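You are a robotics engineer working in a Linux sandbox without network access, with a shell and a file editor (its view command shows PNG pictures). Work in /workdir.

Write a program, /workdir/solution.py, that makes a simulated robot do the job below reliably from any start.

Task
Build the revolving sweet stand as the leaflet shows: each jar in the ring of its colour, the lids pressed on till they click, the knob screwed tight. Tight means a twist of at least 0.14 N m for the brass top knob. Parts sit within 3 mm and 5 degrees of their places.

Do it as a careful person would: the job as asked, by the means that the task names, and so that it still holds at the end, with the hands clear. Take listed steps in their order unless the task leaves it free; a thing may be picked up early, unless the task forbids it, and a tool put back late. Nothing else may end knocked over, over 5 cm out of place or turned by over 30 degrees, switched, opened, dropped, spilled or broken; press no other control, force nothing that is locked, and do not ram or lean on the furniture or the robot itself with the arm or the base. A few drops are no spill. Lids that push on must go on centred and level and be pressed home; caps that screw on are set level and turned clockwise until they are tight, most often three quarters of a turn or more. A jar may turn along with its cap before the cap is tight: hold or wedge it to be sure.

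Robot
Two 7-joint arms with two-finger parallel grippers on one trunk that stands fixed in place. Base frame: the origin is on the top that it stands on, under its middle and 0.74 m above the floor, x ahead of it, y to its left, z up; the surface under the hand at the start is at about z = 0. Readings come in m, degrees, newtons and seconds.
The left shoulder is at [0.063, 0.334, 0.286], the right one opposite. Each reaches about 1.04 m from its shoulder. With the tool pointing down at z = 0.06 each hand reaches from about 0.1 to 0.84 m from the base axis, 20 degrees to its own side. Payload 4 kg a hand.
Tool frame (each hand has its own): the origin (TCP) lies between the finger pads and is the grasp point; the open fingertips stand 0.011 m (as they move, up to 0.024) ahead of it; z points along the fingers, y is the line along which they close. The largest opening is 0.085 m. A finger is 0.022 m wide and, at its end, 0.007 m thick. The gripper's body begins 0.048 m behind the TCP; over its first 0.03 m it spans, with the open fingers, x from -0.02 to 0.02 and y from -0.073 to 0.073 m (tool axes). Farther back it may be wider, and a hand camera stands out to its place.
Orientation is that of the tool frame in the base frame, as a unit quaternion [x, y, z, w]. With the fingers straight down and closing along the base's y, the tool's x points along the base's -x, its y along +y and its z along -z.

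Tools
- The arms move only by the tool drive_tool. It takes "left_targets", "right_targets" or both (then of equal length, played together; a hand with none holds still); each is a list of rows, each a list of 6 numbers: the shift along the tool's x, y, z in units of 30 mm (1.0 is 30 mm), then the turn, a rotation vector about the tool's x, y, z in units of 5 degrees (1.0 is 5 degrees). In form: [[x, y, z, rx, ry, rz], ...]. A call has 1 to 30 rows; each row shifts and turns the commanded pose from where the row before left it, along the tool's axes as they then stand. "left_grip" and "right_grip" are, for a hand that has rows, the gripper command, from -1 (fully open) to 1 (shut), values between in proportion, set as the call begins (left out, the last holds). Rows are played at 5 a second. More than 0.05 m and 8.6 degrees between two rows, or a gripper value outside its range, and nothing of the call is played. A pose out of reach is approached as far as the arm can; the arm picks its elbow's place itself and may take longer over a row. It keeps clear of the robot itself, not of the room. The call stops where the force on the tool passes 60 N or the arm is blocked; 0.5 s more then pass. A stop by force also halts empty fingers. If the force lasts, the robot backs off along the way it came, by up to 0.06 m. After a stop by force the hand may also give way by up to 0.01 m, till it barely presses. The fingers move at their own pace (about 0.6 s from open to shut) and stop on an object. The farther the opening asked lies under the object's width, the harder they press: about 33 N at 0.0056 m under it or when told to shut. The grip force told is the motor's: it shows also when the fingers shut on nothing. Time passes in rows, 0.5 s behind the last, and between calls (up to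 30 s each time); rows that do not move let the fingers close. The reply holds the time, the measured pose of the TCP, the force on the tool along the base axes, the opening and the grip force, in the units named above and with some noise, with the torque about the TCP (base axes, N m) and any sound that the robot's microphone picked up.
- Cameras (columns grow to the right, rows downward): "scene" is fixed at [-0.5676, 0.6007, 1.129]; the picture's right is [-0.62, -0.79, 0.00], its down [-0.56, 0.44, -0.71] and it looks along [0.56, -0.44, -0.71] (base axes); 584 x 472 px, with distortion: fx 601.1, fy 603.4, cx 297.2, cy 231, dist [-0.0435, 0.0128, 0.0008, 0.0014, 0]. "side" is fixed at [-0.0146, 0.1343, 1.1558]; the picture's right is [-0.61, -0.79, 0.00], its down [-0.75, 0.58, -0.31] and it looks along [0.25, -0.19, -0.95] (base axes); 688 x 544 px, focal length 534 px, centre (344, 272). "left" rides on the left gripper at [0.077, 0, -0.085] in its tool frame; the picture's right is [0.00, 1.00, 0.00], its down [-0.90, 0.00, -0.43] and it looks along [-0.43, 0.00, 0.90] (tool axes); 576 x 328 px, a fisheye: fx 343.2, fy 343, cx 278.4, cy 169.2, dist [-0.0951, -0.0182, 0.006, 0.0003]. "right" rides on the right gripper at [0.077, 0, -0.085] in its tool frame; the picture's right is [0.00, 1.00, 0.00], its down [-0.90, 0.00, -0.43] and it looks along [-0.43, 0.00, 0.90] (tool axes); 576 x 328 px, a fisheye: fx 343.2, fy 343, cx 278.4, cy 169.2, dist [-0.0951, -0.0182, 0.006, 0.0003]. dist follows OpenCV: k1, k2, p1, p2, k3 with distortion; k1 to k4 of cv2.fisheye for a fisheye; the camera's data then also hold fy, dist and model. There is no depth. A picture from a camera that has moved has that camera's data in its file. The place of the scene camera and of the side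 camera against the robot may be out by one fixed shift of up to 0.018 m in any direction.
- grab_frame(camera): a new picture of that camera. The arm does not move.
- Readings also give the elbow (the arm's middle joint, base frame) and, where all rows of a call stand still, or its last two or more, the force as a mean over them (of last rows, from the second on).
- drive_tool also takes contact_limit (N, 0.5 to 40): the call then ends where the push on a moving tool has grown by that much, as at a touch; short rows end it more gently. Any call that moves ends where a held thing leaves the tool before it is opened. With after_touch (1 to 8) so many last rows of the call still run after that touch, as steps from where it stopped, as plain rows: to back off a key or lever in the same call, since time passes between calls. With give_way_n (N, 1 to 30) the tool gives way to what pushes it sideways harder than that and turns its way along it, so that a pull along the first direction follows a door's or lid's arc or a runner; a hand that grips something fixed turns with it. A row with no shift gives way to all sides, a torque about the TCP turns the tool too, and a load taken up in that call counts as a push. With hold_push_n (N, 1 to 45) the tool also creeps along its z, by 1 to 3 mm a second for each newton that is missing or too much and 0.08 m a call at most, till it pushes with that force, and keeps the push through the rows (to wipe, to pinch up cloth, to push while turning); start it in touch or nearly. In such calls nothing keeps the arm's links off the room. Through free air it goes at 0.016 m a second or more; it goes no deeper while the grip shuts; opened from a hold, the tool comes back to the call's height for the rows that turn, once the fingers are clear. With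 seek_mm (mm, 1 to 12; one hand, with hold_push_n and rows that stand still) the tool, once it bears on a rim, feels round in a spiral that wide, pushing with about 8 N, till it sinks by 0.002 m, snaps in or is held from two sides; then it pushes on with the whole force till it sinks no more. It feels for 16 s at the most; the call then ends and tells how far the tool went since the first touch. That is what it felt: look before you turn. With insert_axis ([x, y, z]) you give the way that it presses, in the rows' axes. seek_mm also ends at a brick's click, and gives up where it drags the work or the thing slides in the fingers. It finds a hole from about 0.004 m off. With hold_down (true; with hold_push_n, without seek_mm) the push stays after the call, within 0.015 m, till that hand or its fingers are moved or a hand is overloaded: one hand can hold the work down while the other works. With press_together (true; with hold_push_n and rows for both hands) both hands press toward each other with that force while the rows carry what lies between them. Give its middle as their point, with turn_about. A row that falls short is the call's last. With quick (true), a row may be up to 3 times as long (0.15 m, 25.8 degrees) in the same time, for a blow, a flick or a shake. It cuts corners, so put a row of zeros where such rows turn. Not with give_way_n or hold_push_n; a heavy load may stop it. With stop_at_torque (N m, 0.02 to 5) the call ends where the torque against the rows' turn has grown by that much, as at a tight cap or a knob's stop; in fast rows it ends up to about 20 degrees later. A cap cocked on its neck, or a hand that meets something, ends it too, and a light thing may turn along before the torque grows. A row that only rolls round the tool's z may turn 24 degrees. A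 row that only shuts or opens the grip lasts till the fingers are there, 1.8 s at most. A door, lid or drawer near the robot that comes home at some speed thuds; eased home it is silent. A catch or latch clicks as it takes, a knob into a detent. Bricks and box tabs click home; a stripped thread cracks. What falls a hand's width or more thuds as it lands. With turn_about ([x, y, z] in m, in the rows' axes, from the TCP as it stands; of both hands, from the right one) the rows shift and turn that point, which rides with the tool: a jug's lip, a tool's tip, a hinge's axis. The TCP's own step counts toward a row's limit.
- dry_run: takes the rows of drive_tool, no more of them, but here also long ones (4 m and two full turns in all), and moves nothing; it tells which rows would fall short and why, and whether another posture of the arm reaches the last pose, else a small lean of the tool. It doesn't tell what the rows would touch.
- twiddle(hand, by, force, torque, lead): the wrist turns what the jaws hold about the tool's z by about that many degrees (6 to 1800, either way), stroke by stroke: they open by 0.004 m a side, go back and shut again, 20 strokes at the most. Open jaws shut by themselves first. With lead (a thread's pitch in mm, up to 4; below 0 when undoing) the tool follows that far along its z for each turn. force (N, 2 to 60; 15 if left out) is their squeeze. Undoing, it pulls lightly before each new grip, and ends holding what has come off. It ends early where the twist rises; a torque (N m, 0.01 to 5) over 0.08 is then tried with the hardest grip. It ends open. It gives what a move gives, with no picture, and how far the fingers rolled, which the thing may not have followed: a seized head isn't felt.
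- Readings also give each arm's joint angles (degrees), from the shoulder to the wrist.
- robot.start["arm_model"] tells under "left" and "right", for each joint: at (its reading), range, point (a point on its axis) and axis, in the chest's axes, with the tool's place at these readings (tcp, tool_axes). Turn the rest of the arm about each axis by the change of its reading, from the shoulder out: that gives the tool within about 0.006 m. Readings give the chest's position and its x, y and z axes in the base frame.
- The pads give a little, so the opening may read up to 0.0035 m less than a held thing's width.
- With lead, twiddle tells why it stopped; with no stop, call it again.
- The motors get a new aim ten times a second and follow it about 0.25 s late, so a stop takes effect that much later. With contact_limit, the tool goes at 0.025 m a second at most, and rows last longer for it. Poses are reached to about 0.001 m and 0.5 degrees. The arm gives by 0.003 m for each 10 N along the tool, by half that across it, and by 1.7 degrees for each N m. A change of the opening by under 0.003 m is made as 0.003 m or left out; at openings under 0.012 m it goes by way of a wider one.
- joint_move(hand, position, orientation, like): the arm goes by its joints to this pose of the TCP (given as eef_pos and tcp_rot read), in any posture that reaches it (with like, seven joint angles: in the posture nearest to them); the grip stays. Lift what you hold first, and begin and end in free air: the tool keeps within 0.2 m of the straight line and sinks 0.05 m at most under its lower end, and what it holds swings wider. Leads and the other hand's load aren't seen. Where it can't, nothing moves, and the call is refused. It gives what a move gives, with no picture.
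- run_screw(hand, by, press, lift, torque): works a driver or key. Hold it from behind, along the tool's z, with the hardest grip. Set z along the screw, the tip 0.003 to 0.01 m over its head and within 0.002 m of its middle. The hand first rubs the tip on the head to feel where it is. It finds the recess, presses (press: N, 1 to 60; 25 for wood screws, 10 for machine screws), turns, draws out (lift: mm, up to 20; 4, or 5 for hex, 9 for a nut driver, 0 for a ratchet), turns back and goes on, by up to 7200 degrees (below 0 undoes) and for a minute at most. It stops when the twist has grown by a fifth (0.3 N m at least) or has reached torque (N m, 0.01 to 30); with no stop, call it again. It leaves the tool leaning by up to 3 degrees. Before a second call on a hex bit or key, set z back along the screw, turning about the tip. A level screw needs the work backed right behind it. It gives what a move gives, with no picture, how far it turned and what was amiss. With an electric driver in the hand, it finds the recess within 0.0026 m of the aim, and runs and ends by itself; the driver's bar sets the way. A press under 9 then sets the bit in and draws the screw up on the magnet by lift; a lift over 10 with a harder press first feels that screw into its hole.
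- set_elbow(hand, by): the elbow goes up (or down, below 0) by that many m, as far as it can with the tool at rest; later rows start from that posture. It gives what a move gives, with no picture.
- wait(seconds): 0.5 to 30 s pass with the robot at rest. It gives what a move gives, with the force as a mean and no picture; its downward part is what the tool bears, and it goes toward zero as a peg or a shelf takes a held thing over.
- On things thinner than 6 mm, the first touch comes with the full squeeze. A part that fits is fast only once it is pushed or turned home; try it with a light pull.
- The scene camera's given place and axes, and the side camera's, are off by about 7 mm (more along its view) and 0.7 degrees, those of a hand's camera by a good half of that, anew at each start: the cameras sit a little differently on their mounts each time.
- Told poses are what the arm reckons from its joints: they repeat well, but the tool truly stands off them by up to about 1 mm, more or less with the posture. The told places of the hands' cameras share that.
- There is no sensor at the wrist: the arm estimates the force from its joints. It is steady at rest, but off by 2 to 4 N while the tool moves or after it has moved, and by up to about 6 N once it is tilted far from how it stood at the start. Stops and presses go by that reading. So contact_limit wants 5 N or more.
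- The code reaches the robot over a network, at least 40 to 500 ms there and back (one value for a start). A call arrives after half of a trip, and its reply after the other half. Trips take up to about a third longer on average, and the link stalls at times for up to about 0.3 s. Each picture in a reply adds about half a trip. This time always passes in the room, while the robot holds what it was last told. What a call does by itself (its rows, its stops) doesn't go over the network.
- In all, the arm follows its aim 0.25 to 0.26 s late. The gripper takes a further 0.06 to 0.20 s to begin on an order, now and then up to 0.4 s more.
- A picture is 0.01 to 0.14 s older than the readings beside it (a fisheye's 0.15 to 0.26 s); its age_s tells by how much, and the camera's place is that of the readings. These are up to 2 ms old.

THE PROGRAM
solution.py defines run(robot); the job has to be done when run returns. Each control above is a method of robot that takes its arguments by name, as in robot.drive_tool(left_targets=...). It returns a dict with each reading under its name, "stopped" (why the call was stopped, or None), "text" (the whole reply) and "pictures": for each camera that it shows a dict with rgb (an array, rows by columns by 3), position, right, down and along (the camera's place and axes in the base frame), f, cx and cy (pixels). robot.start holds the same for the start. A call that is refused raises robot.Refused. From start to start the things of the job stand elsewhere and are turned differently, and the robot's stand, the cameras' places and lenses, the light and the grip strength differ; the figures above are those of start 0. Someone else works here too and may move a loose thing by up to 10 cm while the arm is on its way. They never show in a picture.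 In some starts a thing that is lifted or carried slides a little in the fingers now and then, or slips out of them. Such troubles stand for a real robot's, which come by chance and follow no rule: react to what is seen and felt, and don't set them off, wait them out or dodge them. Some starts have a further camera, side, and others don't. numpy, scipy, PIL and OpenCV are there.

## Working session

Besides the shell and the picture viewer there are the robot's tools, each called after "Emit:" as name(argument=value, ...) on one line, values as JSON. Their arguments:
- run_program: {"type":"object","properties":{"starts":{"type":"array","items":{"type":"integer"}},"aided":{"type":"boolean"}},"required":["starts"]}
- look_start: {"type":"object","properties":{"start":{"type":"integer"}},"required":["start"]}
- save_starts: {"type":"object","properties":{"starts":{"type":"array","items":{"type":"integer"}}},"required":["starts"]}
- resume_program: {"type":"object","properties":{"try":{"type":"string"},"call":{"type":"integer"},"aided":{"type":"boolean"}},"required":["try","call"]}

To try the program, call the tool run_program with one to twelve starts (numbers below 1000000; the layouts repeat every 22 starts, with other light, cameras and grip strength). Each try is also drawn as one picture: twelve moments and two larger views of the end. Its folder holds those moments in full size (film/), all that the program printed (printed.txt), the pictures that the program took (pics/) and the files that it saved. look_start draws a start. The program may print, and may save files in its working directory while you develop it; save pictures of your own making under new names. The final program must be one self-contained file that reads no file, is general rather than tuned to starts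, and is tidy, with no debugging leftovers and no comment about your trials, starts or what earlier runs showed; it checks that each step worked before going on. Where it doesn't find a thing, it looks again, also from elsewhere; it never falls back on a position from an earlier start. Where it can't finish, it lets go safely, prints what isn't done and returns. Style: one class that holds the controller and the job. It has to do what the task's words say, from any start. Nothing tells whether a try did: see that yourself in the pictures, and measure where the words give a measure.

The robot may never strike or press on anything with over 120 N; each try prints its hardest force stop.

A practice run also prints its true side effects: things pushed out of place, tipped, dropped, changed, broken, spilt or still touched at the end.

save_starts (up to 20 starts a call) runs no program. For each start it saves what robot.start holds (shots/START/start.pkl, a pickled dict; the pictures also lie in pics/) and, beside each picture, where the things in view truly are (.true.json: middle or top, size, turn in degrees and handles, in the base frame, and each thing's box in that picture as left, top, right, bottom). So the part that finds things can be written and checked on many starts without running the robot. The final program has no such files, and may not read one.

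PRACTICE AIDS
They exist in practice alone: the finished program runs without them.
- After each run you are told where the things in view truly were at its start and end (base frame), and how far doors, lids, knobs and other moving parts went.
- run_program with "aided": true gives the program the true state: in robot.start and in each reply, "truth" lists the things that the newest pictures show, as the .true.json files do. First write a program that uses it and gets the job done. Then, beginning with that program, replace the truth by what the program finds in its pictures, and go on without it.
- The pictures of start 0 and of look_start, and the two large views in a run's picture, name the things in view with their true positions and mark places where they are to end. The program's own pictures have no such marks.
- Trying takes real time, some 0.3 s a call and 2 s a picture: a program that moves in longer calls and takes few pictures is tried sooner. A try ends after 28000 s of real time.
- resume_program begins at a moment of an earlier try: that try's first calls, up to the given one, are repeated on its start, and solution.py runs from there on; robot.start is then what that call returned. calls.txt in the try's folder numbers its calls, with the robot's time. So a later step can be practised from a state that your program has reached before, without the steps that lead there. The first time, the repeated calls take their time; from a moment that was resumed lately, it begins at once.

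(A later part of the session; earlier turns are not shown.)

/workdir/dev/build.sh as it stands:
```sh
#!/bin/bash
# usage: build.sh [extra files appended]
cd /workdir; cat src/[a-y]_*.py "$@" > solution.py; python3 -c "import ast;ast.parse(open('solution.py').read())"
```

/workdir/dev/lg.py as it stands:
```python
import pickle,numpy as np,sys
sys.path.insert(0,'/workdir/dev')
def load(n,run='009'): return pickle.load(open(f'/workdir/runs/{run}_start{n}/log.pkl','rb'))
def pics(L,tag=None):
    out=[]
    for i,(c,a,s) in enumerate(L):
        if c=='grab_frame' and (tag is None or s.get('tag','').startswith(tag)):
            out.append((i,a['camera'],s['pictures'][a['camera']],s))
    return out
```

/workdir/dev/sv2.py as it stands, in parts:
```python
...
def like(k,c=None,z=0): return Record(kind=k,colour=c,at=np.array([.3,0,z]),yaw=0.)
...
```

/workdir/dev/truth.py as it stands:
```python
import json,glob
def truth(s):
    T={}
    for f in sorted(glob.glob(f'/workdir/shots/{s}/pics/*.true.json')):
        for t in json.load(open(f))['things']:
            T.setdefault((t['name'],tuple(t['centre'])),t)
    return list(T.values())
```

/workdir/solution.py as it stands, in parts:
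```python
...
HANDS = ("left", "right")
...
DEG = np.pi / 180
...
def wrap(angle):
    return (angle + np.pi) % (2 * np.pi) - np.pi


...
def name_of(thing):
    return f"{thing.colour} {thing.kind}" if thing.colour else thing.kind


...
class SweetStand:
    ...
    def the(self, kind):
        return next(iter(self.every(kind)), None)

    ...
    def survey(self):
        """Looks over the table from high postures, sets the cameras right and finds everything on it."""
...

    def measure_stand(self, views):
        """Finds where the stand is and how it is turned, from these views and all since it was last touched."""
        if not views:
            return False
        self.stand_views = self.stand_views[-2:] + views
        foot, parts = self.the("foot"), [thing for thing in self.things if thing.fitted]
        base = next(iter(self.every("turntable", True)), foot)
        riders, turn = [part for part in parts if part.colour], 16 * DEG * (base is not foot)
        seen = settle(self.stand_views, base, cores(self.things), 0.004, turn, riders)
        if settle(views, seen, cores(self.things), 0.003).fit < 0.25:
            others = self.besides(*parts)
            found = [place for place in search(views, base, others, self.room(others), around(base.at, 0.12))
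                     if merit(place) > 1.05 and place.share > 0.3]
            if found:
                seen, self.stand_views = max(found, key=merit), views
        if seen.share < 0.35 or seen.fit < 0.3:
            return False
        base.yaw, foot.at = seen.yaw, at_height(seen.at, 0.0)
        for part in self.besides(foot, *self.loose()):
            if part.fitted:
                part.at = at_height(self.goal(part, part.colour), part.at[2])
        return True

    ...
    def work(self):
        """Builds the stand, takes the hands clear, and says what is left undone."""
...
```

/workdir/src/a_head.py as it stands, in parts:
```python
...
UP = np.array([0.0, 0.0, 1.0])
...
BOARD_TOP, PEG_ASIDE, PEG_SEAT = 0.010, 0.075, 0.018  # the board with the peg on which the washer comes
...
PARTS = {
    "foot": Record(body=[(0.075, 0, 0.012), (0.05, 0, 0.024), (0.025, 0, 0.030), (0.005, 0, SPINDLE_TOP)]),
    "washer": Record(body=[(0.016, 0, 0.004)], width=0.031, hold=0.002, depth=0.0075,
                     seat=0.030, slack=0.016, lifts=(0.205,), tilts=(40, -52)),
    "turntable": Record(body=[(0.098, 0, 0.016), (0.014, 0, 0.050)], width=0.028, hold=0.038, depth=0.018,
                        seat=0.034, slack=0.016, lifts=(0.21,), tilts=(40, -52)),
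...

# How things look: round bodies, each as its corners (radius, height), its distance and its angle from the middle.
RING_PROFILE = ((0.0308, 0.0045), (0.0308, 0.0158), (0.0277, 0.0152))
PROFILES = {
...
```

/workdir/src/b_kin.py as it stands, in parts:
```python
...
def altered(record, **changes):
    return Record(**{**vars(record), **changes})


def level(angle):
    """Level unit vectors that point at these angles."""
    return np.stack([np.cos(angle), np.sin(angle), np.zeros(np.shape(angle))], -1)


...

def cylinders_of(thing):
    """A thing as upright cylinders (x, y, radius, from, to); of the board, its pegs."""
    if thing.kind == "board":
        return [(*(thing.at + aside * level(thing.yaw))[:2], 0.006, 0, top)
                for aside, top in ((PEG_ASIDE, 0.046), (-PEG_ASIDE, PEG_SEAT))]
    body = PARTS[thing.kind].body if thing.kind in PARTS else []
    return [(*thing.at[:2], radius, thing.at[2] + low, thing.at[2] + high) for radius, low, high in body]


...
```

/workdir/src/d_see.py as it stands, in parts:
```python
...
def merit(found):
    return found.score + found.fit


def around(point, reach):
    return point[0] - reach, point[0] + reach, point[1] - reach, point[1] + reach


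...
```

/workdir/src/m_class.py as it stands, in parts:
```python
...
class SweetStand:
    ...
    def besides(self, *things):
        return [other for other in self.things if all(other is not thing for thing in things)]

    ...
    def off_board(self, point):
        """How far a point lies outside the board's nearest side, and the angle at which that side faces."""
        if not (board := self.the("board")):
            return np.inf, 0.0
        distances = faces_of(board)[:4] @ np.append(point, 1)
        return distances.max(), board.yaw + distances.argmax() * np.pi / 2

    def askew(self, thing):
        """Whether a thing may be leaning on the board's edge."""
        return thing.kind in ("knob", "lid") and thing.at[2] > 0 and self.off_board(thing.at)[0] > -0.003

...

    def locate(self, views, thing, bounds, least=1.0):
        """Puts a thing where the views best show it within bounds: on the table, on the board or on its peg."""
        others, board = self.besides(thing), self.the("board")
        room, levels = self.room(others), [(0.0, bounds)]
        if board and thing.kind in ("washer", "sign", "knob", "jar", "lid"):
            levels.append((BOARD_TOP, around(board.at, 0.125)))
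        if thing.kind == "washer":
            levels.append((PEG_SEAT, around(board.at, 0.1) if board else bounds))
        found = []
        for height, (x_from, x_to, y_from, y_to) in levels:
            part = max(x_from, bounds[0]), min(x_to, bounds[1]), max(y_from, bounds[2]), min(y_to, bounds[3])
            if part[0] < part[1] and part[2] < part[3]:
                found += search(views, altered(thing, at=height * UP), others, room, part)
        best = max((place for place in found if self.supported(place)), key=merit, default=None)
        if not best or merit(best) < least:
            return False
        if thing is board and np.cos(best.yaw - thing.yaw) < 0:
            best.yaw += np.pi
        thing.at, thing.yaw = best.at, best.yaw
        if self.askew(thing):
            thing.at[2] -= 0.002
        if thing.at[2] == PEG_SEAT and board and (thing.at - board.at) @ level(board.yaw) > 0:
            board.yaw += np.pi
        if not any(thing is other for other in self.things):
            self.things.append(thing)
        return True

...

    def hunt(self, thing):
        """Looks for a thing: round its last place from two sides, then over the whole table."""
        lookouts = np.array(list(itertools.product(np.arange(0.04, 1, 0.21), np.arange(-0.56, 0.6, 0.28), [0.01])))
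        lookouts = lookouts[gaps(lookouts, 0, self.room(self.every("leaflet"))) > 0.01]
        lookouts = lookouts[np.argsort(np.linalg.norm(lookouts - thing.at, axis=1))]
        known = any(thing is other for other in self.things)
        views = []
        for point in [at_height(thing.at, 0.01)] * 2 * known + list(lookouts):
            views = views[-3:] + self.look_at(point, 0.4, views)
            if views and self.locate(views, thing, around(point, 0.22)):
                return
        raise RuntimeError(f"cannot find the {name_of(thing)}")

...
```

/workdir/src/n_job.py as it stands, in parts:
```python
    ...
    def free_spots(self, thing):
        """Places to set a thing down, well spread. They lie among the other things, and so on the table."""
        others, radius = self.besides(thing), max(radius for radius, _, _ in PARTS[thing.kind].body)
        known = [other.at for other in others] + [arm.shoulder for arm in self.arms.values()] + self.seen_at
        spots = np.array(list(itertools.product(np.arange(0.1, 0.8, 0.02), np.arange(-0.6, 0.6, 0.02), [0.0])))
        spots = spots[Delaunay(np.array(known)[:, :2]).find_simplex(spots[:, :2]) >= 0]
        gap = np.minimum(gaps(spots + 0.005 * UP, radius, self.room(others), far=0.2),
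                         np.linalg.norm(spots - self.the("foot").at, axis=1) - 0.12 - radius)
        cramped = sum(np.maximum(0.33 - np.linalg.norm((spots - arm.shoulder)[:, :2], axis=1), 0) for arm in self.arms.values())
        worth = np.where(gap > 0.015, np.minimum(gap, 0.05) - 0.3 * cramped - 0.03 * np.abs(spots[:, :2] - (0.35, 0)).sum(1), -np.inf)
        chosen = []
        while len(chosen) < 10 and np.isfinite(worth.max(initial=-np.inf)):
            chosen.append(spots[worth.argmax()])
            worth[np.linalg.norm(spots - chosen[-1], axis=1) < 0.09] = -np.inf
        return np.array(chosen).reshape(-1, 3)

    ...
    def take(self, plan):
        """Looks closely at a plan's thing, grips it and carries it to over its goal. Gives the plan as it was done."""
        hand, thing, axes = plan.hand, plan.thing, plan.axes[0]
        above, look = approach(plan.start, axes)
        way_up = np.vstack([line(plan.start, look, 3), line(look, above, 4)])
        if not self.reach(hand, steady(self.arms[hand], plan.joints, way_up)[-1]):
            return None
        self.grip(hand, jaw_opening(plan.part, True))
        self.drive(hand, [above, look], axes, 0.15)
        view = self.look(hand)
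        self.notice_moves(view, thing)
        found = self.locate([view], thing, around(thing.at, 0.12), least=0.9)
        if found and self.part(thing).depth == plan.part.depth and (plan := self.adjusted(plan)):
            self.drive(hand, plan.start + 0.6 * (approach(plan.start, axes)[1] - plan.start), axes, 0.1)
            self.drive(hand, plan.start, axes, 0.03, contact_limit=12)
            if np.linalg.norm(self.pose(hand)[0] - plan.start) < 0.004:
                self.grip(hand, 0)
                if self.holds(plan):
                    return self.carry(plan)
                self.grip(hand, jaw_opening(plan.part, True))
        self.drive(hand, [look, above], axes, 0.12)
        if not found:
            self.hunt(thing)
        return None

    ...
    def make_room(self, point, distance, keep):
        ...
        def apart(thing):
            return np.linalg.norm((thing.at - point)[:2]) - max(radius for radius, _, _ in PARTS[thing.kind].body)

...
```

```bash
cd /workdir; cat dev/go_full.py; ls shots/0 shots/0/*; ls runs/009_start0 | head -20; cat shots/0/pics/*scene*.true.json | head -c 3000
```

```text
    def tt(self, t):
        T = [u for u in self.state['truth'] if u['name'] == t.name]
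        if not T: return None
        return min(T, key=lambda u: np.linalg.norm(np.array(u['centre'])-t.at))
    def sync(self):
        for t in self.things:
            u = self.tt(t)
            if u is None: continue
            at = np.r_[u['centre'][:2], u['centre'][2]-u['size'][2]/2]
            if t.kind == 'lid' and any(o is not t and o.kind == 'lid' and np.linalg.norm(o.at-at) < .02 for o in self.things): continue
            if np.linalg.norm(at-t.at) > .004: print('   MOVED', t.name, t.at, at, 'tilt', u['tilt'])
            t.at, t.yaw = at, u['yaw']*DEG
    def held(self, t, h):
        tcp = self.pose(h)[0]
        T = [u for u in self.state['truth'] if u['name'] == t.name]
        if not T: return None, 0
        u = min(T, key=lambda u: np.linalg.norm(np.array(u['centre'])-tcp))
        return np.r_[u['centre'][:2], u['centre'][2]-u['size'][2]/2], u['tilt']
    def snap(self, h, tag):
        self.call('grab_frame', camera=h); self.log[-1][2]['tag'] = tag
    def plan(self, t, goals, heights, tilts=None):
        part = PARTS[t.kind]; best = []
        for h in HANDS:
            rm = self.room(h, [t]); tl = tilts or part.tilts
            a = ends(self.arms[h], part, t.at[None], tl, rm, min(part.width+.022, .085), True, 2)
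            if not len(a.cost): continue
            b = ends(self.arms[h], part, goals, tl, rm, part.width+.01, False, 1)
            a.cost += .8*abs(a.tilt)
            for p in plan_carries(self.arms[h], part, a, b, heights, rm)[:1]:
                p.hand = h; best.append(p)
        return min(best, key=lambda p: p.cost) if best else None
    def spots(self, t):
        P = np.array([(x, y, 0) for x in np.arange(.2, .6, .03) for y in np.arange(-.4, .4, .03)])
        rm = self.room('left', [t]); g = gaps(P+UP*.008, 0, rm)
        ok = (g > .07) & (np.linalg.norm(P-self.get('foot')[0].at, axis=1) > .18) & np.all([np.linalg.norm((P-a.shoulder)[:, :2], axis=1) > .3 for a in self.arms.values()], 0)
        P = P[ok]; return P[np.argsort(np.linalg.norm(P-t.at, axis=1))[:12:3]]
    def take(self, t, goals, heights, tilts=None):
        part = PARTS[t.kind]
        for attempt in range(4):
            self.sync()
            p = self.plan(t, goals, heights, tilts)
            if p is None:
                print('NO PLAN', t.name); S = self.spots(t)
                q = self.take(t, S, (.11, .2)); self.hover(q, t, S[q.spot]); self.put(q, t, S[q.spot]); continue
            h = p.hand; arm = self.arms[h]
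            print('==', self.n, t.name, h, 'tilt', round(p.tilt/DEG), 'head', round(p.heading/DEG), 'turn', round(p.turn/DEG), 'cost', round(float(p.cost), 2))
            axes = tool_axes(p.heading, p.tilt); above, look = approach(p.tcp, axes)
            path = np.concatenate([line(p.tcp, look, 3), line(look, above, 4)])
            route, _ = follow(arm, p.joints[None], path[None], np.broadcast_to(axes, (1, 7, 3, 3)))
            self.park(HANDS[h == 'left'])
            self.transit(h, route[0, -1])
            self.drive(h, [above, look], axes, **{h+'_grip': 1-2*min(part.width+.022, .085)/.085})
            self.snap(h, 'look '+t.name)
            old = t.at; self.sync()
            if np.linalg.norm(old-t.at) > .004: self.drive(h, above); continue
            self.drive(h, p.tcp, axes, .08)
            self.grip(h, 0); self.show(h, 'gripped')
            self.snap(h, 'gripped '+t.name)
            p.tcps, p.ax = carry_path(arm, p.tcp, p.end, np.array(p.height), np.array(p.heading), np.array(p.turn), np.array(p.tilt))
            self.drive(h, p.tcps[:5], p.ax[:5], .12); self.show(h, 'lifted')
            if self.opening(h) < part.width-.006 or self.state['stopped']:
                print('LOST at lift'); self.grip(h, .06); self.drive(h, at_height(self.pose(h)[0], .23)); self.snap(h, 'lost'); continue
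            return p
        raise Trouble('take')
    def hover(self, p, t, goal):
        h = p.hand; part = PARTS[t.kind]
        self.drive(h, p.tcps[5:21], p.ax[5:21]); p.axes = p.ax[20]
        if self.opening(h) < part.width-.006 or self.state['stopped']:
            self.show(h, 'LOST on way'); self.grip(h, .06); self.snap(h, 'lost'); t.at = self.held(t, h)[0]; raise Trouble('lost')
        self.snap(h, 'hover '+t.name)
        p.offset = part.hold*UP-p.axes@grip_point(part, p.tilt)
        at, tilt = self.held(t, h)
        if at is not None:
            slip = self.pose(h)[0]-at-p.offset; print('   in hand', slip*1000, 'tilt', tilt)
            p.offset = p.offset+slip*(np.abs(slip) > .0012)
    def down(self, p, t, at, speed=.03, **kw):
        s = self.drive(p.hand, at+p.offset, p.axes, speed, **kw); self.tell(p, t, 'down %.3f' % at[2]); return s
    def tell(self, p, t, tag):
        self.show(p.hand, tag+' z %.4f' % self.z(p)+' true %s %s' % self.held(t, p.hand))
    def z(self, p): return (self.pose(p.hand)[0]-p.offset)[2]
    def seek(self, p, t, force=10):
        self.play(p.hand, np.zeros((3, 6)), hold_push_n=force, seek_mm=5, insert_axis=(p.axes.T@-UP).tolist()); self.aims[p.hand] = self.pose(p.hand); self.tell(p, t, 'seek')
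        return self.pose(p.hand)[0]-p.offset
    def release(self, p, t, goal):
        h = p.hand; self.grip(h, PARTS[t.kind].width+.012)
        self.drive(h, at_height(self.aims[h][0], max(.24, p.height)), None, .15)
        t.at = goal; self.snap(h, 'after '+t.name); self.sync(); u = self.tt(t); print('   END', t.name, t.at, u and u['tilt'])
    def put(self, p, t, goal):
        self.down(p, t, goal+.012*UP, .12); self.down(p, t, goal-.004*UP, contact_limit=6); self.release(p, t, goal)
    def err(self):
        a = self.rng.uniform(0, 6.28); e = level(a)*self.off; print('   offset', e*1000); return e
    def thread(self, t):
        F = self.get('foot')[0]; seat = SEATS[t.kind]
        p = self.take(t, (F.at+UP*(seat+.004))[None], (.2,)); self.hover(p, t, None); F.at = np.r_[self.tt(F)['centre'][:2], 0]
        xy = F.at+self.err()
        for k in range(4):
            if not self.down(p, t, xy+UP*.155, contact_limit=6): break
            xy = self.seek(p, t)*[1, 1, 0]
        else: raise Trouble('no thread')
        self.down(p, t, xy+UP*(seat+.015), .08); self.down(p, t, xy+UP*(seat-.003), contact_limit=6)
        self.release(p, t, F.at+UP*seat)
    def screw(self, t):
        F = self.get('foot')[0]
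        p = self.take(t, (F.at+UP*.171)[None], (.2,), (0,)); self.hover(p, t, None); F.at = np.r_[self.tt(F)['centre'][:2], 0]; h = p.hand
        xy = F.at+self.err()
        self.down(p, t, xy+UP*.165, contact_limit=6)
        if self.z(p) > .1805 and self.off > .0018: self.seek(p, t)
        for k in range(6):
            y = self.tt(t)['yaw'], self.tt(F)['yaw']
            r = self.call('twiddle', hand=h, by=360, force=15, torque=.2, lead=1.25); self.aims[h] = self.pose(h)
            self.tell(p, t, 'twiddle'); print('   yaws', y, self.tt(t)['yaw'], self.tt(F)['yaw'], r['stopped'])
            if r['stopped'] or 'twist' in r['text']: break
        self.grip(h, 0)
        for k in range(2):
            self.play(h, [[0]*6]*3+[[0, 0, 0, 0, 0, .6]]*10, hold_push_n=15, stop_at_torque=.2); self.aims[h] = self.pose(h)
            self.tell(p, t, 'final'); print('   yaws', self.tt(t)['yaw'], self.tt(F)['yaw'])
        self.release(p, t, F.at+UP*.17)
    def ring(self, colour):
        T = self.get('turntable')[0]; u = self.tt(T)
        if u: T.at[:2], T.yaw = u['centre'][:2], u['yaw']*DEG
        return T.at+RING_CIRCLE*level(T.yaw+np.pi/4+COLOURS.index(colour)*np.pi/2)+UP*RING_FLOOR
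    def jar(self, t):
        p = self.take(t, self.ring(t.colour)[None], (.135, .21)); self.hover(p, t, None)
        goal = self.ring(t.colour)+self.err()
        self.down(p, t, goal+UP*.02, .1); self.down(p, t, goal-UP*.004, contact_limit=6)
        if self.z(p) > goal[2]+.003:
            goal[:2] = self.seek(p, t)[:2]; self.down(p, t, goal-UP*.004, contact_limit=6)
        self.release(p, t, goal)
    def lid(self, t, j):
        p = self.take(t, (j.at+UP*.075)[None], (.16, .21)); self.hover(p, t, None); h = p.hand
        j.at = self.held(j, h)[0]; goal = j.at+UP*.075+self.err()
        self.down(p, t, goal+UP*.015, .1); self.down(p, t, goal-UP*.004, contact_limit=6)
        if self.off > .0018 and self.z(p) > goal[2]+.005: self.seek(p, t)
        for f in (15, 25, 40):
            self.play(h, np.zeros((4, 6)), hold_push_n=f); self.aims[h] = self.pose(h); self.tell(p, t, 'press %d' % f)
            if 'click' in self.state['text']: break
        self.release(p, t, goal)
    def go(self):
        self.n = 0
        T0 = list(self.state['truth'])
        key = int(self.state['left_eef_pos'][0]*1e4); self.rng = np.random.default_rng(key)
        self.off = OFFS.get(key, 0)*1e-3; print('OFFSET', self.off)
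        reach = np.vstack([placed(hand_balls(.085), *self.pose(h)) for h in HANDS]+[link_balls(forward(self.arms[h], self.joints(h))[0]) for h in HANDS])
        self.solids = [np.array([[-1, 0, 0, max(.68, reach[:, 0].max()+.08)]]), np.array([[0, -1, 0, max(.44, reach[:, 1].max()+.08)]]),
                       np.array([[0, 1, 0, max(.44, -reach[:, 1].min()+.08)]]), np.array([[0, 0, 1, -min(.27, reach[:, 2].min()-.03)]])]
        for h in sorted(HANDS, key=lambda h: abs(self.pose(h)[0][1])):
            s = np.sign(self.joints(h)[6])
            for q in ([10, 0, 0, 70, 0, 105, 90*s], [25, 0, 0, 65, 0, 105, 0], PARKED/DEG):
                self.transit(h, np.array(q)*DEG); self.snap(h, 'survey')
        for c in ('scene', 'side'):
            if c in self.robot.start['pictures']: self.snap(c, 'survey')
        T = self.state['truth']; T = T+[u for u in T0 if 'lid' not in u['name'] and u['name'] not in [v['name'] for v in T]]
        self.load(T); print(len(self.things), 'things')
        lids = self.get('lid'); jars = self.get('jar')
        jobs = [(self.thread, self.get(k)[0]) for k in ('washer', 'turntable', 'sign')]+[(self.screw, self.get('knob')[0])]+[(self.jar, j) for j in jars]+[(self.lid, l, j) for l, j in zip(lids, jars)]
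        for f, *a in jobs:
            for k in range(2):
                try: f(*a); break
                except Trouble as e:
                    print('TROUBLE', e)
                    if 'lost' not in str(e): return
                    for h in HANDS: self.drive(h, at_height(self.aims[h][0], max(.25, self.aims[h][0][2])))
        for h in HANDS: self.park(h); self.snap(h, 'final')

OFFS = {5399: 0, 3763: 1, 5911: 2, 4932: 3, 4515: 1.5, 4415: 0, 3693: 2.5, 3966: 1, 4418: 0, 4098: 4, 3688: 2, 4430: 0}
shots/0/start.pkl

shots/0:
pics
start.pkl

shots/0/pics:
000_left.json
000_left.png
000_left.true.json
000_right.json
000_right.png
000_right.true.json
000_scene.json
000_scene.png
000_scene.true.json
000_side.json
000_side.png
000_side.true.json
calls.txt
film
film.png
log.pkl
pics
printed.txt
solution.py
{"time_s": 0.0, "things": [{"name": "sweet stand foot", "centre": [0.326, -0.042, 0.091], "size": [0.15, 0.15, 0.182], "yaw": -103.0, "tilt": 0, "foot_top_z": [0.0, 0.182], "box": [253, 190, 311, 265]}, {"name": "brass thrust washer", "centre": [0.222, 0.337, 0.02], "size": [0.032, 0.03, 0.004], "yaw": -91.0, "tilt": 0, "foot_top_z": [0.018, 0.022], "box": [166, 336, 181, 347]}, {"name": "sweet stand turntable", "centre": [0.309, 0.164, 0.025], "size": [0.196, 0.196, 0.05], "yaw": -90.0, "tilt": 0, "foot_top_z": [0.0, 0.05], "box": [185, 253, 259, 316]}, {"name": "red sweet jar", "centre": [0.318, -0.527, 0.041], "size": [0.053, 0.053, 0.082], "yaw": -75.0, "tilt": 0, "foot_top_z": [0.0, 0.082], "box": [405, 146, 424, 176]}, {"name": "green sweet jar", "centre": [0.175, -0.12, 0.041], "size": [0.053, 0.053, 0.082], "yaw": -162.0, "tilt": 0, "foot_top_z": [0.0, 0.082], "box": [331, 236, 354, 271]}, {"name": "yellow sweet jar", "centre": [0.371, -0.211, 0.041], "size":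 [0.053, 0.053, 0.082], "yaw": 153.0, "tilt": 0, "foot_top_z": [0.0, 0.082], "box": [311, 180, 331, 213]}, {"name": "brown sweet jar", "centre": [0.245, -0.402, 0.041], "size": [0.053, 0.053, 0.082], "yaw": -70.0, "tilt": 0, "foot_top_z": [0.0, 0.082], "box": [392, 175, 410, 204]}, {"name": "sweet stand sign", "centre": [0.362, 0.467, 0.043], "size": [0.052, 0.052, 0.085], "yaw": 138.0, "tilt": 0, "foot_top_z": [0.0, 0.085], "box": [74, 303, 101, 339]}, {"name": "sweet jar lid", "centre": [0.242, -0.287, 0.014], "size": [0.052, 0.052, 0.028], "yaw": -40.0, "tilt": 0, "foot_top_z": [0.0, 0.028], "box": [363, 212, 382, 228]}, {"name": "sweet jar lid", "centre": [0.037, -0.23, 0.014], "size": [0.052, 0.052, 0.028], "yaw": 34.0, "tilt": 0, "foot_top_z": [0.0, 0.028], "box": [402, 265, 423, 284]}, {"name": "sweet jar lid", "centre": [0.09, -0.442, 0.014], "size": [0.052, 0.052, 0.028], "yaw": 166.0, "tilt": 0, "foot_top_z": [0.0, 0.028], "box": [458, 220, 464, 232]}, {"name": "sweet jar lid", "centre": [0.369, -0.32, 0.014], "size": [0.052, 0.052, 0.028], "yaw": 76.0, "tilt": 0, "foot_top_z": [0.0, 0.028], "box": [341, 182, 359, 197]}, {"name": "brass top knob", "centre": [0.172, 0.472, 0.011], "size": [0.028, 0.028, 0.022], "yaw": -44.0, "tilt": 0, "foot_top_z": [0.0, 0.022], "box": [124, 385, 139, 400]}, {"name": "sweet stand leaflet", "centre": [0.578, -0.096, 0.133], "size": [0.42, 0.193, 0.265], "yaw": -88.0, "tilt": 0, "foot_top_z": [0.0, 0.265], "box": [156, 72, 320, 236]}]}
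```

```bash
cd /workdir; df -h /workdir /tmp | cat; du -sh runs; cat > dev/tail.py <<'EOF'


import pickle, time, traceback
np.set_printoptions(precision=3, suppress=True, linewidth=200)
class Dev(SweetStand):
    depth = 0
    def __init__(self, robot):
        super().__init__(robot)
        self.log, self.n, self.out, self.T = [('start', {}, dict(robot.start))], 0, open('trace.txt', 'w'), {}
    def note(self, *w):
        print(f"{self.n:4} {self.state['clock']:6.0f}", '  ' * self.depth, *w, file=self.out, flush=True)
    def call(self, control, **a):
        t0, c0 = time.time(), self.state['clock']
        try: r = super().call(control, **a)
        except self.robot.Refused as e:
            self.n += 1; self.note('REFUSED', control, str(e)[:200]); raise
        self.n += 1
        self.log.append((control, a, dict(self.state) | dict(real=time.time() - t0, sim=self.state['clock'] - c0, stopped=r.get('stopped'), heard=r.get('heard'), pictures=r.get('pictures'), tag=getattr(self, 'tag', ''))))
        if r.get('stopped') or r.get('heard'): self.note('.', control, [k for k in a if 'targets' not in k], str(r.get('stopped'))[:110], r.get('heard'))
        return r
    def true(self, thing):
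        T = [u for u in self.state.get('truth', []) if u['name'].split()[-1] == thing.kind and (thing.kind != 'jar' or u['name'].startswith(thing.colour))]
        if not T: return ''
        at = lambda u: np.r_[u['centre'][:2], u['centre'][2] - u['size'][2] / 2]
        u = min(T, key=lambda u: np.linalg.norm(at(u) - thing.at))
        yaw = f" yaw {wrap(thing.yaw - u['yaw'] * DEG - np.pi / 4) / DEG:.0f}" if thing.kind == 'turntable' else ''
        return f"err {((thing.at - at(u)) * 1e3).round(1)}{yaw}" + (f" TILT {u['tilt']}" if u['tilt'] > 2 else '')
    def show(self, v):
        if isinstance(v, Record) and hasattr(v, 'kind'): return f"<{name_of(v)} {v.at} {self.true(v)}>"
        if isinstance(v, Record) and hasattr(v, 'tcps'):
            return f"<{v.hand} t{v.tilt / DEG:.0f} h{v.heading / DEG:.0f} r{v.turn / DEG:.0f} c{v.cost:.1f} to {v.goals[v.spot]} {self.show(v.thing)} op {self.state[v.hand + '_opening']}>"
        if isinstance(v, (list, tuple)) and len(v) and isinstance(v[0], Record): return f"[{len(v)}]" + (self.show(v[0]) if not hasattr(v[0], 'rgb') else '')
        if isinstance(v, Record): return '<>'
        if isinstance(v, float): return f'{v:.4f}'
        if isinstance(v, tuple): return str(np.array(v))
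        if isinstance(v, np.ndarray) and v.shape == (7,): return str((v / DEG).round())
        return str(v).replace('\n', '')[:60]
def traced(name, enter):
    def f(self, *a, **k):
        if enter: self.note(name, *map(self.show, a)); self.depth += 1
        t0, tag, self.tag = time.process_time(), getattr(self, 'tag', ''), name
        try: r = getattr(super(Dev, self), name)(*a, **k)
        finally: self.depth -= enter; self.tag = tag
        extra = self.show(self.the('turntable') if self.the('turntable').fitted else self.the('foot')) if name == 'measure_stand' else ''
        self.note('=' * enter + name, *map(self.show, a), '->', self.show(r), extra, f'({time.process_time() - t0:.1f}s)')
        return r
    setattr(Dev, name, f)
for name in 'survey fit hunt take put_back set_aside make_room seat regrip press_home screw_tight inspect_stand'.split(): traced(name, True)
for name in 'locate measure_stand lower transit plans adjusted look_at'.split(): traced(name, False)
_search, _settle = search, settle
def search(views, like, *a):
    found = _search(views, like, *a)
    if DEV: DEV[0].note('  search', name_of(like), like.at[2], *[f'{p.at[:2]} s{p.score:.2f} f{p.fit:.2f} sh{p.share:.2f}' for p in sorted(found, key=merit)[::-1][:3]])
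    return found
DEV = []
def run(robot):
    d = Dev(robot); t0 = time.time(); DEV[:] = [d]
    try: d.work()
    except BaseException:
        print(traceback.format_exc()[-900:]); d.note(traceback.format_exc())
    finally:
        d.note('real', time.time() - t0, 'cpu', time.process_time()); pickle.dump(d.log, open('log.pkl', 'wb'))
EOF
cat > dev/replay_sv.py <<'EOF'
"""Runs survey() on the survey pictures of an old log."""
import sys,os;sys.path.insert(0,'/workdir');sys.path.insert(0,'/workdir/dev')
from lg import *
import solution as S;from solution import *
os.makedirs('/tmp/rs',exist_ok=True);os.chdir('/tmp/rs')
for a in sys.argv[1:]:
    run,n=a.split(':') if ':' in a else ('009',a)
    L=load(n,run);P=[p for p in pics(L,'survey' if run!='008' else None) if p[1] in HANDS]
    class R:
        Refused=Exception;start=L[0][2]
        def grab_frame(s,camera):
            p=[p for p in P if p[1]==camera][0];P.remove(p) if 0 else P.pop([q is p for q in P].index(True));return p[3]
    class D(Dev):
        def rise(s,*a):pass
        def transit(s,hand,goal):
            p=[p for p in P if p[1]==hand]
            if p: s.state.update(p[0][3]);s.state['truth']=L[0][2].get('truth',[])+s.state.get('truth',[])
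            return bool(p)
        def hunt(s,t): print('  HUNT',name_of(t))
    d=D(R());S.DEV[:]=[d];t0=time.time()
    try:d.survey()
    except RuntimeError as e:print(e)
    d.state['truth']=L[0][2].get('truth',[])+d.state.get('truth',[])
    print(a,'%.0fs'%(time.time()-t0),*[name_of(t)[:7]+':'+d.true(t)[4:] for t in d.things if t.kind!='board' and (np.abs(np.array(d.true(t).split('[')[1].split(']')[0].split(),float)).max()>2.5)])
    os.system(f'cp trace.txt trace_{run}_{n}.txt')
EOF
dev/build.sh dev/tail.py; export OMP_NUM_THREADS=1; python3 dev/replay_sv.py 0; cat /tmp/rs/trace.txt | cut -c1-220
```

```text
Filesystem      Size  Used Avail Use% Mounted on
/dev/vda        252G  2.4G   79G   3% /
/dev/vda        252G  2.4G   79G   3% /
796M	runs
  HUNT knob
  HUNT lid
0 7s washer:[-52.4 137.2 -18. ]
   0      0  survey
   6     24      search foot 0.0 [ 0.327 -0.04 ] s0.96 f0.64 sh1.00 [ 0.343 -0.063] s0.68 f0.07 sh1.00 [ 0.364 -0.039] s0.69 f0.06 sh1.00
   6     24    locate [6] <foot [ 0.327 -0.04   0.   ] err [0.7 2.  0. ]> [-0.12  1.05 -0.72  0.72] 0.7000 -> True  (0.2s)
   6     24      search turntable 0.0 [0.312 0.166] s0.92 f0.60 sh1.00
   6     24    locate [6] <turntable [0.312 0.166 0.   ] err [3.4 1.6 0. ] yaw -0> [-0.12  1.05 -0.72  0.72] 0.7000 -> True  (0.6s)
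   6     24      search leaflet 0.0 [ 0.58  -0.097] s0.76 f1.07 sh1.00 [-0.083 -0.259] s0.74 f0.00 sh0.94 [-0.037 -0.179] s0.68 f0.01 sh0.54
   6     24    locate [6] <leaflet [ 0.58  -0.097  0.   ] > [-0.12  1.05 -0.72  0.72] -> True  (1.0s)
   6     24      search board 0.0 [0.298 0.335] s0.93 f0.67 sh1.00 [0.333 0.334] s0.85 f0.47 sh1.00 [0.263 0.335] s0.76 f0.36 sh1.00
   6     24    locate [6] <board [0.298 0.335 0.   ] > [-0.12  1.05 -0.72  0.72] -> True  (0.6s)
   6     24      search sign 0.0 [0.362 0.467] s0.89 f0.79 sh1.00 [ 0.321 -0.52 ] s0.61 f0.24 sh1.00 [-0.09  -0.139] s0.56 f0.05 sh1.00
   6     24      search sign 0.01 [0.363 0.462] s0.78 f0.56 sh1.00
   6     24    locate [6] <sign [0.362 0.467 0.   ] err [ 0.4  0.3 -0.5]> [-0.12  1.05 -0.72  0.72] -> True  (0.3s)
   6     24      search red jar 0.0 [ 0.318 -0.527] s0.82 f0.52 sh1.00 [ 0.327 -0.505] s0.47 f0.29 sh1.00
   6     24      search red jar 0.01
   6     24    locate [6] <red jar [ 0.318 -0.527  0.   ] err [ 0.  -0.1  0. ]> [-0.12  1.05 -0.72  0.72] -> True  (0.3s)
   6     24      search green jar 0.0 [ 0.176 -0.12 ] s0.83 f0.63 sh1.00
   6     24      search green jar 0.01
   6     24    locate [6] <green jar [ 0.176 -0.12   0.   ] err [ 1.2 -0.4  0. ]> [-0.12  1.05 -0.72  0.72] -> True  (0.3s)
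   6     24      search yellow jar 0.0 [ 0.371 -0.211] s0.86 f0.70 sh1.00 [ 0.375 -0.185] s0.49 f0.14 sh1.00 [0.192 0.451] s0.53 f0.09 sh1.00
   6     24      search yellow jar 0.01 [0.238 0.324] s0.47 f0.14 sh1.00 [0.191 0.445] s0.51 f0.08 sh1.00
   6     24    locate [6] <yellow jar [ 0.371 -0.211  0.   ] err [-0.1 -0.3  0. ]> [-0.12  1.05 -0.72  0.72] -> True  (0.4s)
   6     24      search brown jar 0.0 [ 0.246 -0.402] s0.82 f0.57 sh1.00 [0.113 0.665] s0.49 f0.50 sh0.40 [0.053 0.665] s0.44 f0.18 sh0.76
   6     24      search brown jar 0.01
   6     24    locate [6] <brown jar [ 0.246 -0.402  0.   ] err [ 0.6 -0.4  0. ]> [-0.12  1.05 -0.72  0.72] -> True  (0.4s)
   6     24      search washer 0.0 [0.17  0.474] s0.91 f0.51 sh1.00 [0.621 0.68 ] s0.42 f0.04 sh1.00 [0.643 0.713] s0.44 f-0.01 sh1.00
   6     24      search washer 0.01 [0.22  0.343] s0.72 f0.45 sh1.00 [0.173 0.464] s0.67 f0.30 sh1.00 [0.228 0.317] s0.52 f0.09 sh1.00
   6     24      search washer 0.018 [0.232 0.333] s0.67 f0.15 sh1.00 [0.211 0.354] s0.57 f0.04 sh1.00
   6     24    locate [6] <washer [0.17  0.474 0.   ] err [-52.4 137.2 -18. ]> [-0.12  1.05 -0.72  0.72] -> True  (0.2s)
   6     24      search knob 0.0 [0.597 0.684] s0.44 f0.10 sh1.00 [0.633 0.726] s0.47 f0.03 sh1.00
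   6     24      search knob 0.01 [0.222 0.332] s0.71 f0.27 sh1.00 [0.22  0.347] s0.57 f0.31 sh1.00
   6     24    locate [6] <knob [0.3 0.  0. ] err [ 128. -472.    0.]> [-0.12  1.05 -0.72  0.72] -> False  (0.2s)
   6     24      search lid 0.0 [ 0.369 -0.32 ] s0.61 f0.56 sh1.00 [ 0.091 -0.442] s0.57 f0.47 sh1.00 [ 0.243 -0.287] s0.54 f0.48 sh1.00
   6     24      search lid 0.01
   6     24    locate [6] <lid [ 0.369 -0.32   0.   ] err [0.3 0.  0. ]> [-0.12  1.05 -0.72  0.72] -> True  (0.5s)
   6     24      search lid 0.0 [ 0.091 -0.442] s0.57 f0.47 sh1.00 [ 0.243 -0.287] s0.54 f0.48 sh1.00 [ 0.038 -0.23 ] s0.51 f0.41 sh1.00
   6     24      search lid 0.01
   6     24    locate [6] <lid [ 0.091 -0.442  0.   ] err [ 0.7 -0.4  0. ]> [-0.12  1.05 -0.72  0.72] -> True  (0.5s)
   6     24      search lid 0.0 [ 0.243 -0.287] s0.54 f0.48 sh1.00 [ 0.038 -0.23 ] s0.51 f0.41 sh1.00 [-0.11   0.622] s0.49 f0.25 sh1.00
   6     24      search lid 0.01
   6     24    locate [6] <lid [ 0.243 -0.287  0.   ] err [ 1.3 -0.1  0. ]> [-0.12  1.05 -0.72  0.72] -> True  (0.5s)
   6     24      search lid 0.0 [ 0.038 -0.23 ] s0.51 f0.41 sh1.00 [-0.11   0.622] s0.49 f0.25 sh1.00 [-0.106  0.422] s0.42 f0.23 sh0.45
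   6     24      search lid 0.01
   6     24    locate [6] <lid [0.3 0.  0. ] err [ 58. 287.   0.]> [-0.12  1.05 -0.72  0.72] -> False  (0.5s)
   6     24  =survey -> None  (7.4s)
```

```bash
cd /workdir; python3 - <<'EOF'
import re
p='src/m_class.py';s=open(p).read()
old=s[s.index("    def locate(self, views, thing"):s.index("    def hunt(self, thing):")]
new='''    def candidates(self, views, thing, bounds, height):
        """The places within bounds where the views show a thing: on the table, on the board's top or on its peg."""
        others, board = self.besides(thing), self.the("board")
        if height and board:
            limits = around(board.at, 0.125)
            bounds = [pick(pair) for pick, pair in zip((max, min, max, min), zip(bounds, limits))]
        if bounds[0] >= bounds[1] or bounds[2] >= bounds[3]:
            return []
        room = self.room(self.besides(thing, board) if height == PEG_SEAT else others)
        found = search(views, altered(thing, at=height * UP), others, room, bounds)
        if height == PEG_SEAT and board:
            pegs = board.at + np.outer([-PEG_ASIDE, PEG_ASIDE], level(board.yaw))
            return [place for place in found if np.linalg.norm((pegs - place.at)[:, :2], axis=1).min() < 0.02]
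        return [place for place in found if height != BOARD_TOP or self.off_board(place.at)[0] < radius_of(thing) + 0.004]

    def locate(self, views, thing, bounds, least=0.9):
        """Puts a thing where the views best show it within bounds. Tells whether they show it well enough."""
        board = self.the("board")
        found = self.candidates(views, thing, bounds, PEG_SEAT) if thing.kind == "washer" else []
        if max(map(merit, found), default=0) < least:
            heights = (0.0, BOARD_TOP) if board and thing.kind in SMALL else (0.0,)
            found = [place for height in heights for place in self.candidates(views, thing, bounds, height)]
        best = max(found, key=merit, default=None)
        if not best or merit(best) < least:
            return False
        if thing is board and np.cos(best.yaw - thing.yaw) < 0:
            best.yaw += np.pi
        thing.at, thing.yaw = best.at, best.yaw
        if self.askew(thing):
            thing.at[2] -= 0.002
        if thing.at[2] == PEG_SEAT and board and (thing.at - board.at) @ level(board.yaw) > 0:
            board.yaw += np.pi
        if not any(thing is other for other in self.things):
            self.things.append(thing)
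        return True

'''
s=s.replace(old,new)
s=s.replace("found = self.locate([view], thing, around(thing.at, 0.12), least=0.9)","found = self.locate([view], thing, around(thing.at, 0.12))")
open(p,'w').write(s)
p='src/n_job.py';s=open(p).read()
s=s.replace("found = self.locate([view], thing, around(thing.at, 0.12), least=0.9)","found = self.locate([view], thing, around(thing.at, 0.12))")
s=s.replace("others, radius = self.besides(thing), max(radius for radius, _, _ in PARTS[thing.kind].body)","others, radius = self.besides(thing), radius_of(thing)")
s=s.replace("- max(radius for radius, _, _ in PARTS[thing.kind].body)","- radius_of(thing)")
open(p,'w').write(s)
p='src/b_kin.py';s=open(p).read()
s=s.replace('''def cylinders_of(thing):''','''def radius_of(thing):
    return max(radius for radius, _, _ in PARTS[thing.kind].body)


def cylinders_of(thing):''')
open(p,'w').write(s)
p='src/a_head.py';s=open(p).read()
s=s.replace('''
# How things look''','''SMALL = ("washer", "sign", "knob", "jar", "lid")  # what may stand on the board

# How things look''')
open(p,'w').write(s)
EOF
cat > dev/svstat.py <<'EOF'
import re,glob,sys
for f in sorted(glob.glob('/tmp/rs/trace_*.txt')):
    o=[];cand=[]
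    for l in open(f):
        if 'search' in l: cand+=[float(a)+float(b) for a,b in re.findall(r's([\d.]+) f(-?[\d.]+)',l)]
        elif 'locate' in l:
            k=re.search(r'<(\D+?) \[',l).group(1);cand.sort(reverse=True)
            e=re.search(r'err \[(.*?)\]',l);e=max(abs(float(x)) for x in e.group(1).split()) if e else 0
            o.append(f"{k[:4]} {cand[0] if cand else 0:.2f}"+(f"/{cand[1]:.2f}" if k=='lid' and sum(x.startswith('lid') for x in o)==3 and len(cand)>1 else '')+('!' if e>8 and 'True' in l else '' if 'True' in l else '?'));cand=[]
    print(f[14:-4],*o)
EOF
dev/build.sh dev/tail.py; export OMP_NUM_THREADS=1; rm /tmp/rs/*; python3 dev/replay_sv.py 0 1 2 4 5 6 7 8 11 12 14 21 008:0 008:5 008:12 008:21; python3 dev/svstat.py
```

```text
0 6s
1 6s
2 6s
4 6s
  HUNT lid
5 6s green j:[11.3  1.7  0. ]
  HUNT lid
6 6s leaflet:[ 3.1 -0.7 -0.5] green j:[-1.3 -7.9  0. ]
7 6s
  HUNT knob
8 6s washer:[ 430.  -226.4  -18. ]
11 6s
12 6s knob:[ 6.8 -2.  -0. ]
14 6s washer:[-0.9  2.6 -0. ] knob:[-2.   3.1 -5. ] TILT 24
21 6s
009_0 foot 1.60 turn 1.52 leaf 1.83 boar 1.60 sign 1.68 red  1.34 gree 1.46 yell 1.56 brow 1.39 wash 1.74 knob 1.89 lid 1.17 lid 1.04 lid 1.02 lid 0.92/0.74
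009_1 foot 1.62 turn 1.50 leaf 1.81 boar 1.52 sign 1.77 red  1.47 gree 1.43 yell 1.41 brow 1.54 wash 1.71 knob 1.84 lid 1.18 lid 1.14 lid 1.06 lid 0.97/0.70
009_11 foot 1.71 turn 1.49! leaf 1.82 boar 1.39 sign 1.54 red  1.44 gree 1.58 yell 1.44 brow 1.45 wash 1.76 knob 1.91 lid 1.13 lid 1.09 lid 1.06 lid 0.97/0.75
009_12 foot 1.80 turn 1.52 leaf 1.69 boar 1.61 sign 1.83 red  1.54 gree 1.46 yell 1.45 brow 1.55 wash 1.82 knob 1.34 lid 1.26 lid 1.07 lid 1.03 lid 0.99/0.73
009_14 foot 1.72 turn 1.53 leaf 1.82 boar 1.48 sign 1.70 red  1.44 gree 1.53 yell 1.49 brow 1.28 wash 1.50 knob 1.66 lid 0.93 lid 0.93 lid 0.92 lid 0.92/0.79
009_2 foot 1.73 turn 1.39 leaf 1.85 boar 1.62 sign 1.79 red  1.50 gree 1.56 yell 1.58 brow 1.27 wash 1.71 knob 1.98 lid 1.07 lid 1.03 lid 1.01 lid 0.98/0.80
009_21 foot 1.47 turn 1.33 leaf 1.80 boar 1.50 sign 1.72 red  1.50 gree 1.35 yell 1.49 brow 1.48 wash 1.66 knob 1.45 lid 1.28 lid 1.16 lid 0.99 lid 0.99/0.62
009_4 foot 1.56 turn 1.51 leaf 1.81 boar 1.46 sign 1.70 red  1.43 gree 1.39 yell 1.59 brow 1.47 wash 1.58 knob 1.94 lid 1.06 lid 1.03 lid 0.99 lid 0.94/0.78
009_5 foot 1.72 turn 1.75 leaf 1.65 boar 1.73 sign 1.67 red  1.57 gree 1.26! yell 1.34 brow 1.35 wash 1.67 knob 1.88 lid 1.20 lid 1.05 lid 0.99 lid 0.86/0.79?
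009_6 foot 1.57 turn 1.23 leaf 1.74 boar 1.50 sign 1.68 red  1.47 gree 1.31 yell 1.60 brow 1.51 wash 1.66 knob 1.91 lid 1.00 lid 0.98 lid 0.98 lid 0.88/0.62?
009_7 foot 1.62 turn 1.49 leaf 1.59 boar 1.48 sign 1.63 red  1.57 gree 1.27 yell 1.38 brow 1.45 wash 1.52 knob 1.95 lid 1.15 lid 1.09 lid 1.05 lid 1.01
009_8 foot 1.42 turn 1.37 leaf 1.80 boar 1.25 sign 1.78 red  1.54 gree 1.43 yell 1.59 brow 1.44 wash 1.52! knob 0.63? lid 1.11 lid 1.02 lid 1.00 lid 0.99/0.62Traceback (most recent call last):
  File "/workdir/dev/replay_sv.py", line 24, in <module>
    print(a,'%.0fs'%(time.time()-t0),*[name_of(t)[:7]+':'+d.true(t)[4:] for t in d.things if t.kind!='board' and (np.abs(np.array(d.true(t).split('[')[1].split(']')[0].split(),float)).max()>2.5)])
                                                                                                                                  ~~~~~~~~~~~~~~~~~~~~^^^
IndexError: list index out of range
```

```bash
cd /workdir; grep -E "board|washer|knob" /tmp/rs/trace_009_8.txt | cut -c1-200; python3 - <<'EOF'
import sys;sys.path.insert(0,'dev')
from truth import truth
for t in truth(8):
    if 'washer' in t['name'] or 'knob' in t['name'] or 'board' in t['name']: print(t)
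EOF
```

```text
   6     26      search board 0.0 [0.253 0.64 ] s0.58 f0.67 sh0.22 [0.279 0.62 ] s0.68 f0.23 sh0.62 [0.24  0.615] s0.56 f0.33 sh0.23
   6     26    locate [6] <board [0.253 0.64  0.   ] > [-0.12  1.05 -0.72  0.72] -> True  (0.4s)
   6     26      search washer 0.018
   6     26      search washer 0.0 [0.604 0.414] s0.90 f0.62 sh1.00 [ 0.669 -0.621] s0.44 f0.08 sh1.00
   6     26      search washer 0.01
   6     26    locate [6] <washer [0.604 0.414 0.   ] err [ 430.  -226.4  -18. ]> [-0.12  1.05 -0.72  0.72] -> True  (0.2s)
   6     26      search knob 0.0 [ 0.597 -0.514] s0.41 f0.22 sh1.00 [ 0.672 -0.622] s0.43 f0.07 sh1.00 [ 0.649 -0.585] s0.41 f0.09 sh1.00
   6     26      search knob 0.01
   6     26    locate [6] <knob [0.3 0.  0. ] err [-302. -412.    0.]> [-0.12  1.05 -0.72  0.72] -> False  (0.2s)
{'name': 'brass thrust washer', 'centre': [0.174, 0.64, 0.02], 'size': [0.032, 0.03, 0.004], 'yaw': -94.0, 'tilt': 0, 'foot_top_z': [0.018, 0.022], 'box': [469, -111, 505, -79]}
{'name': 'brass top knob', 'centre': [0.602, 0.412, 0.011], 'size': [0.028, 0.028, 0.022], 'yaw': 7.0, 'tilt': 0, 'foot_top_z': [0.0, 0.022], 'box': [319, 163, 343, 189]}
```

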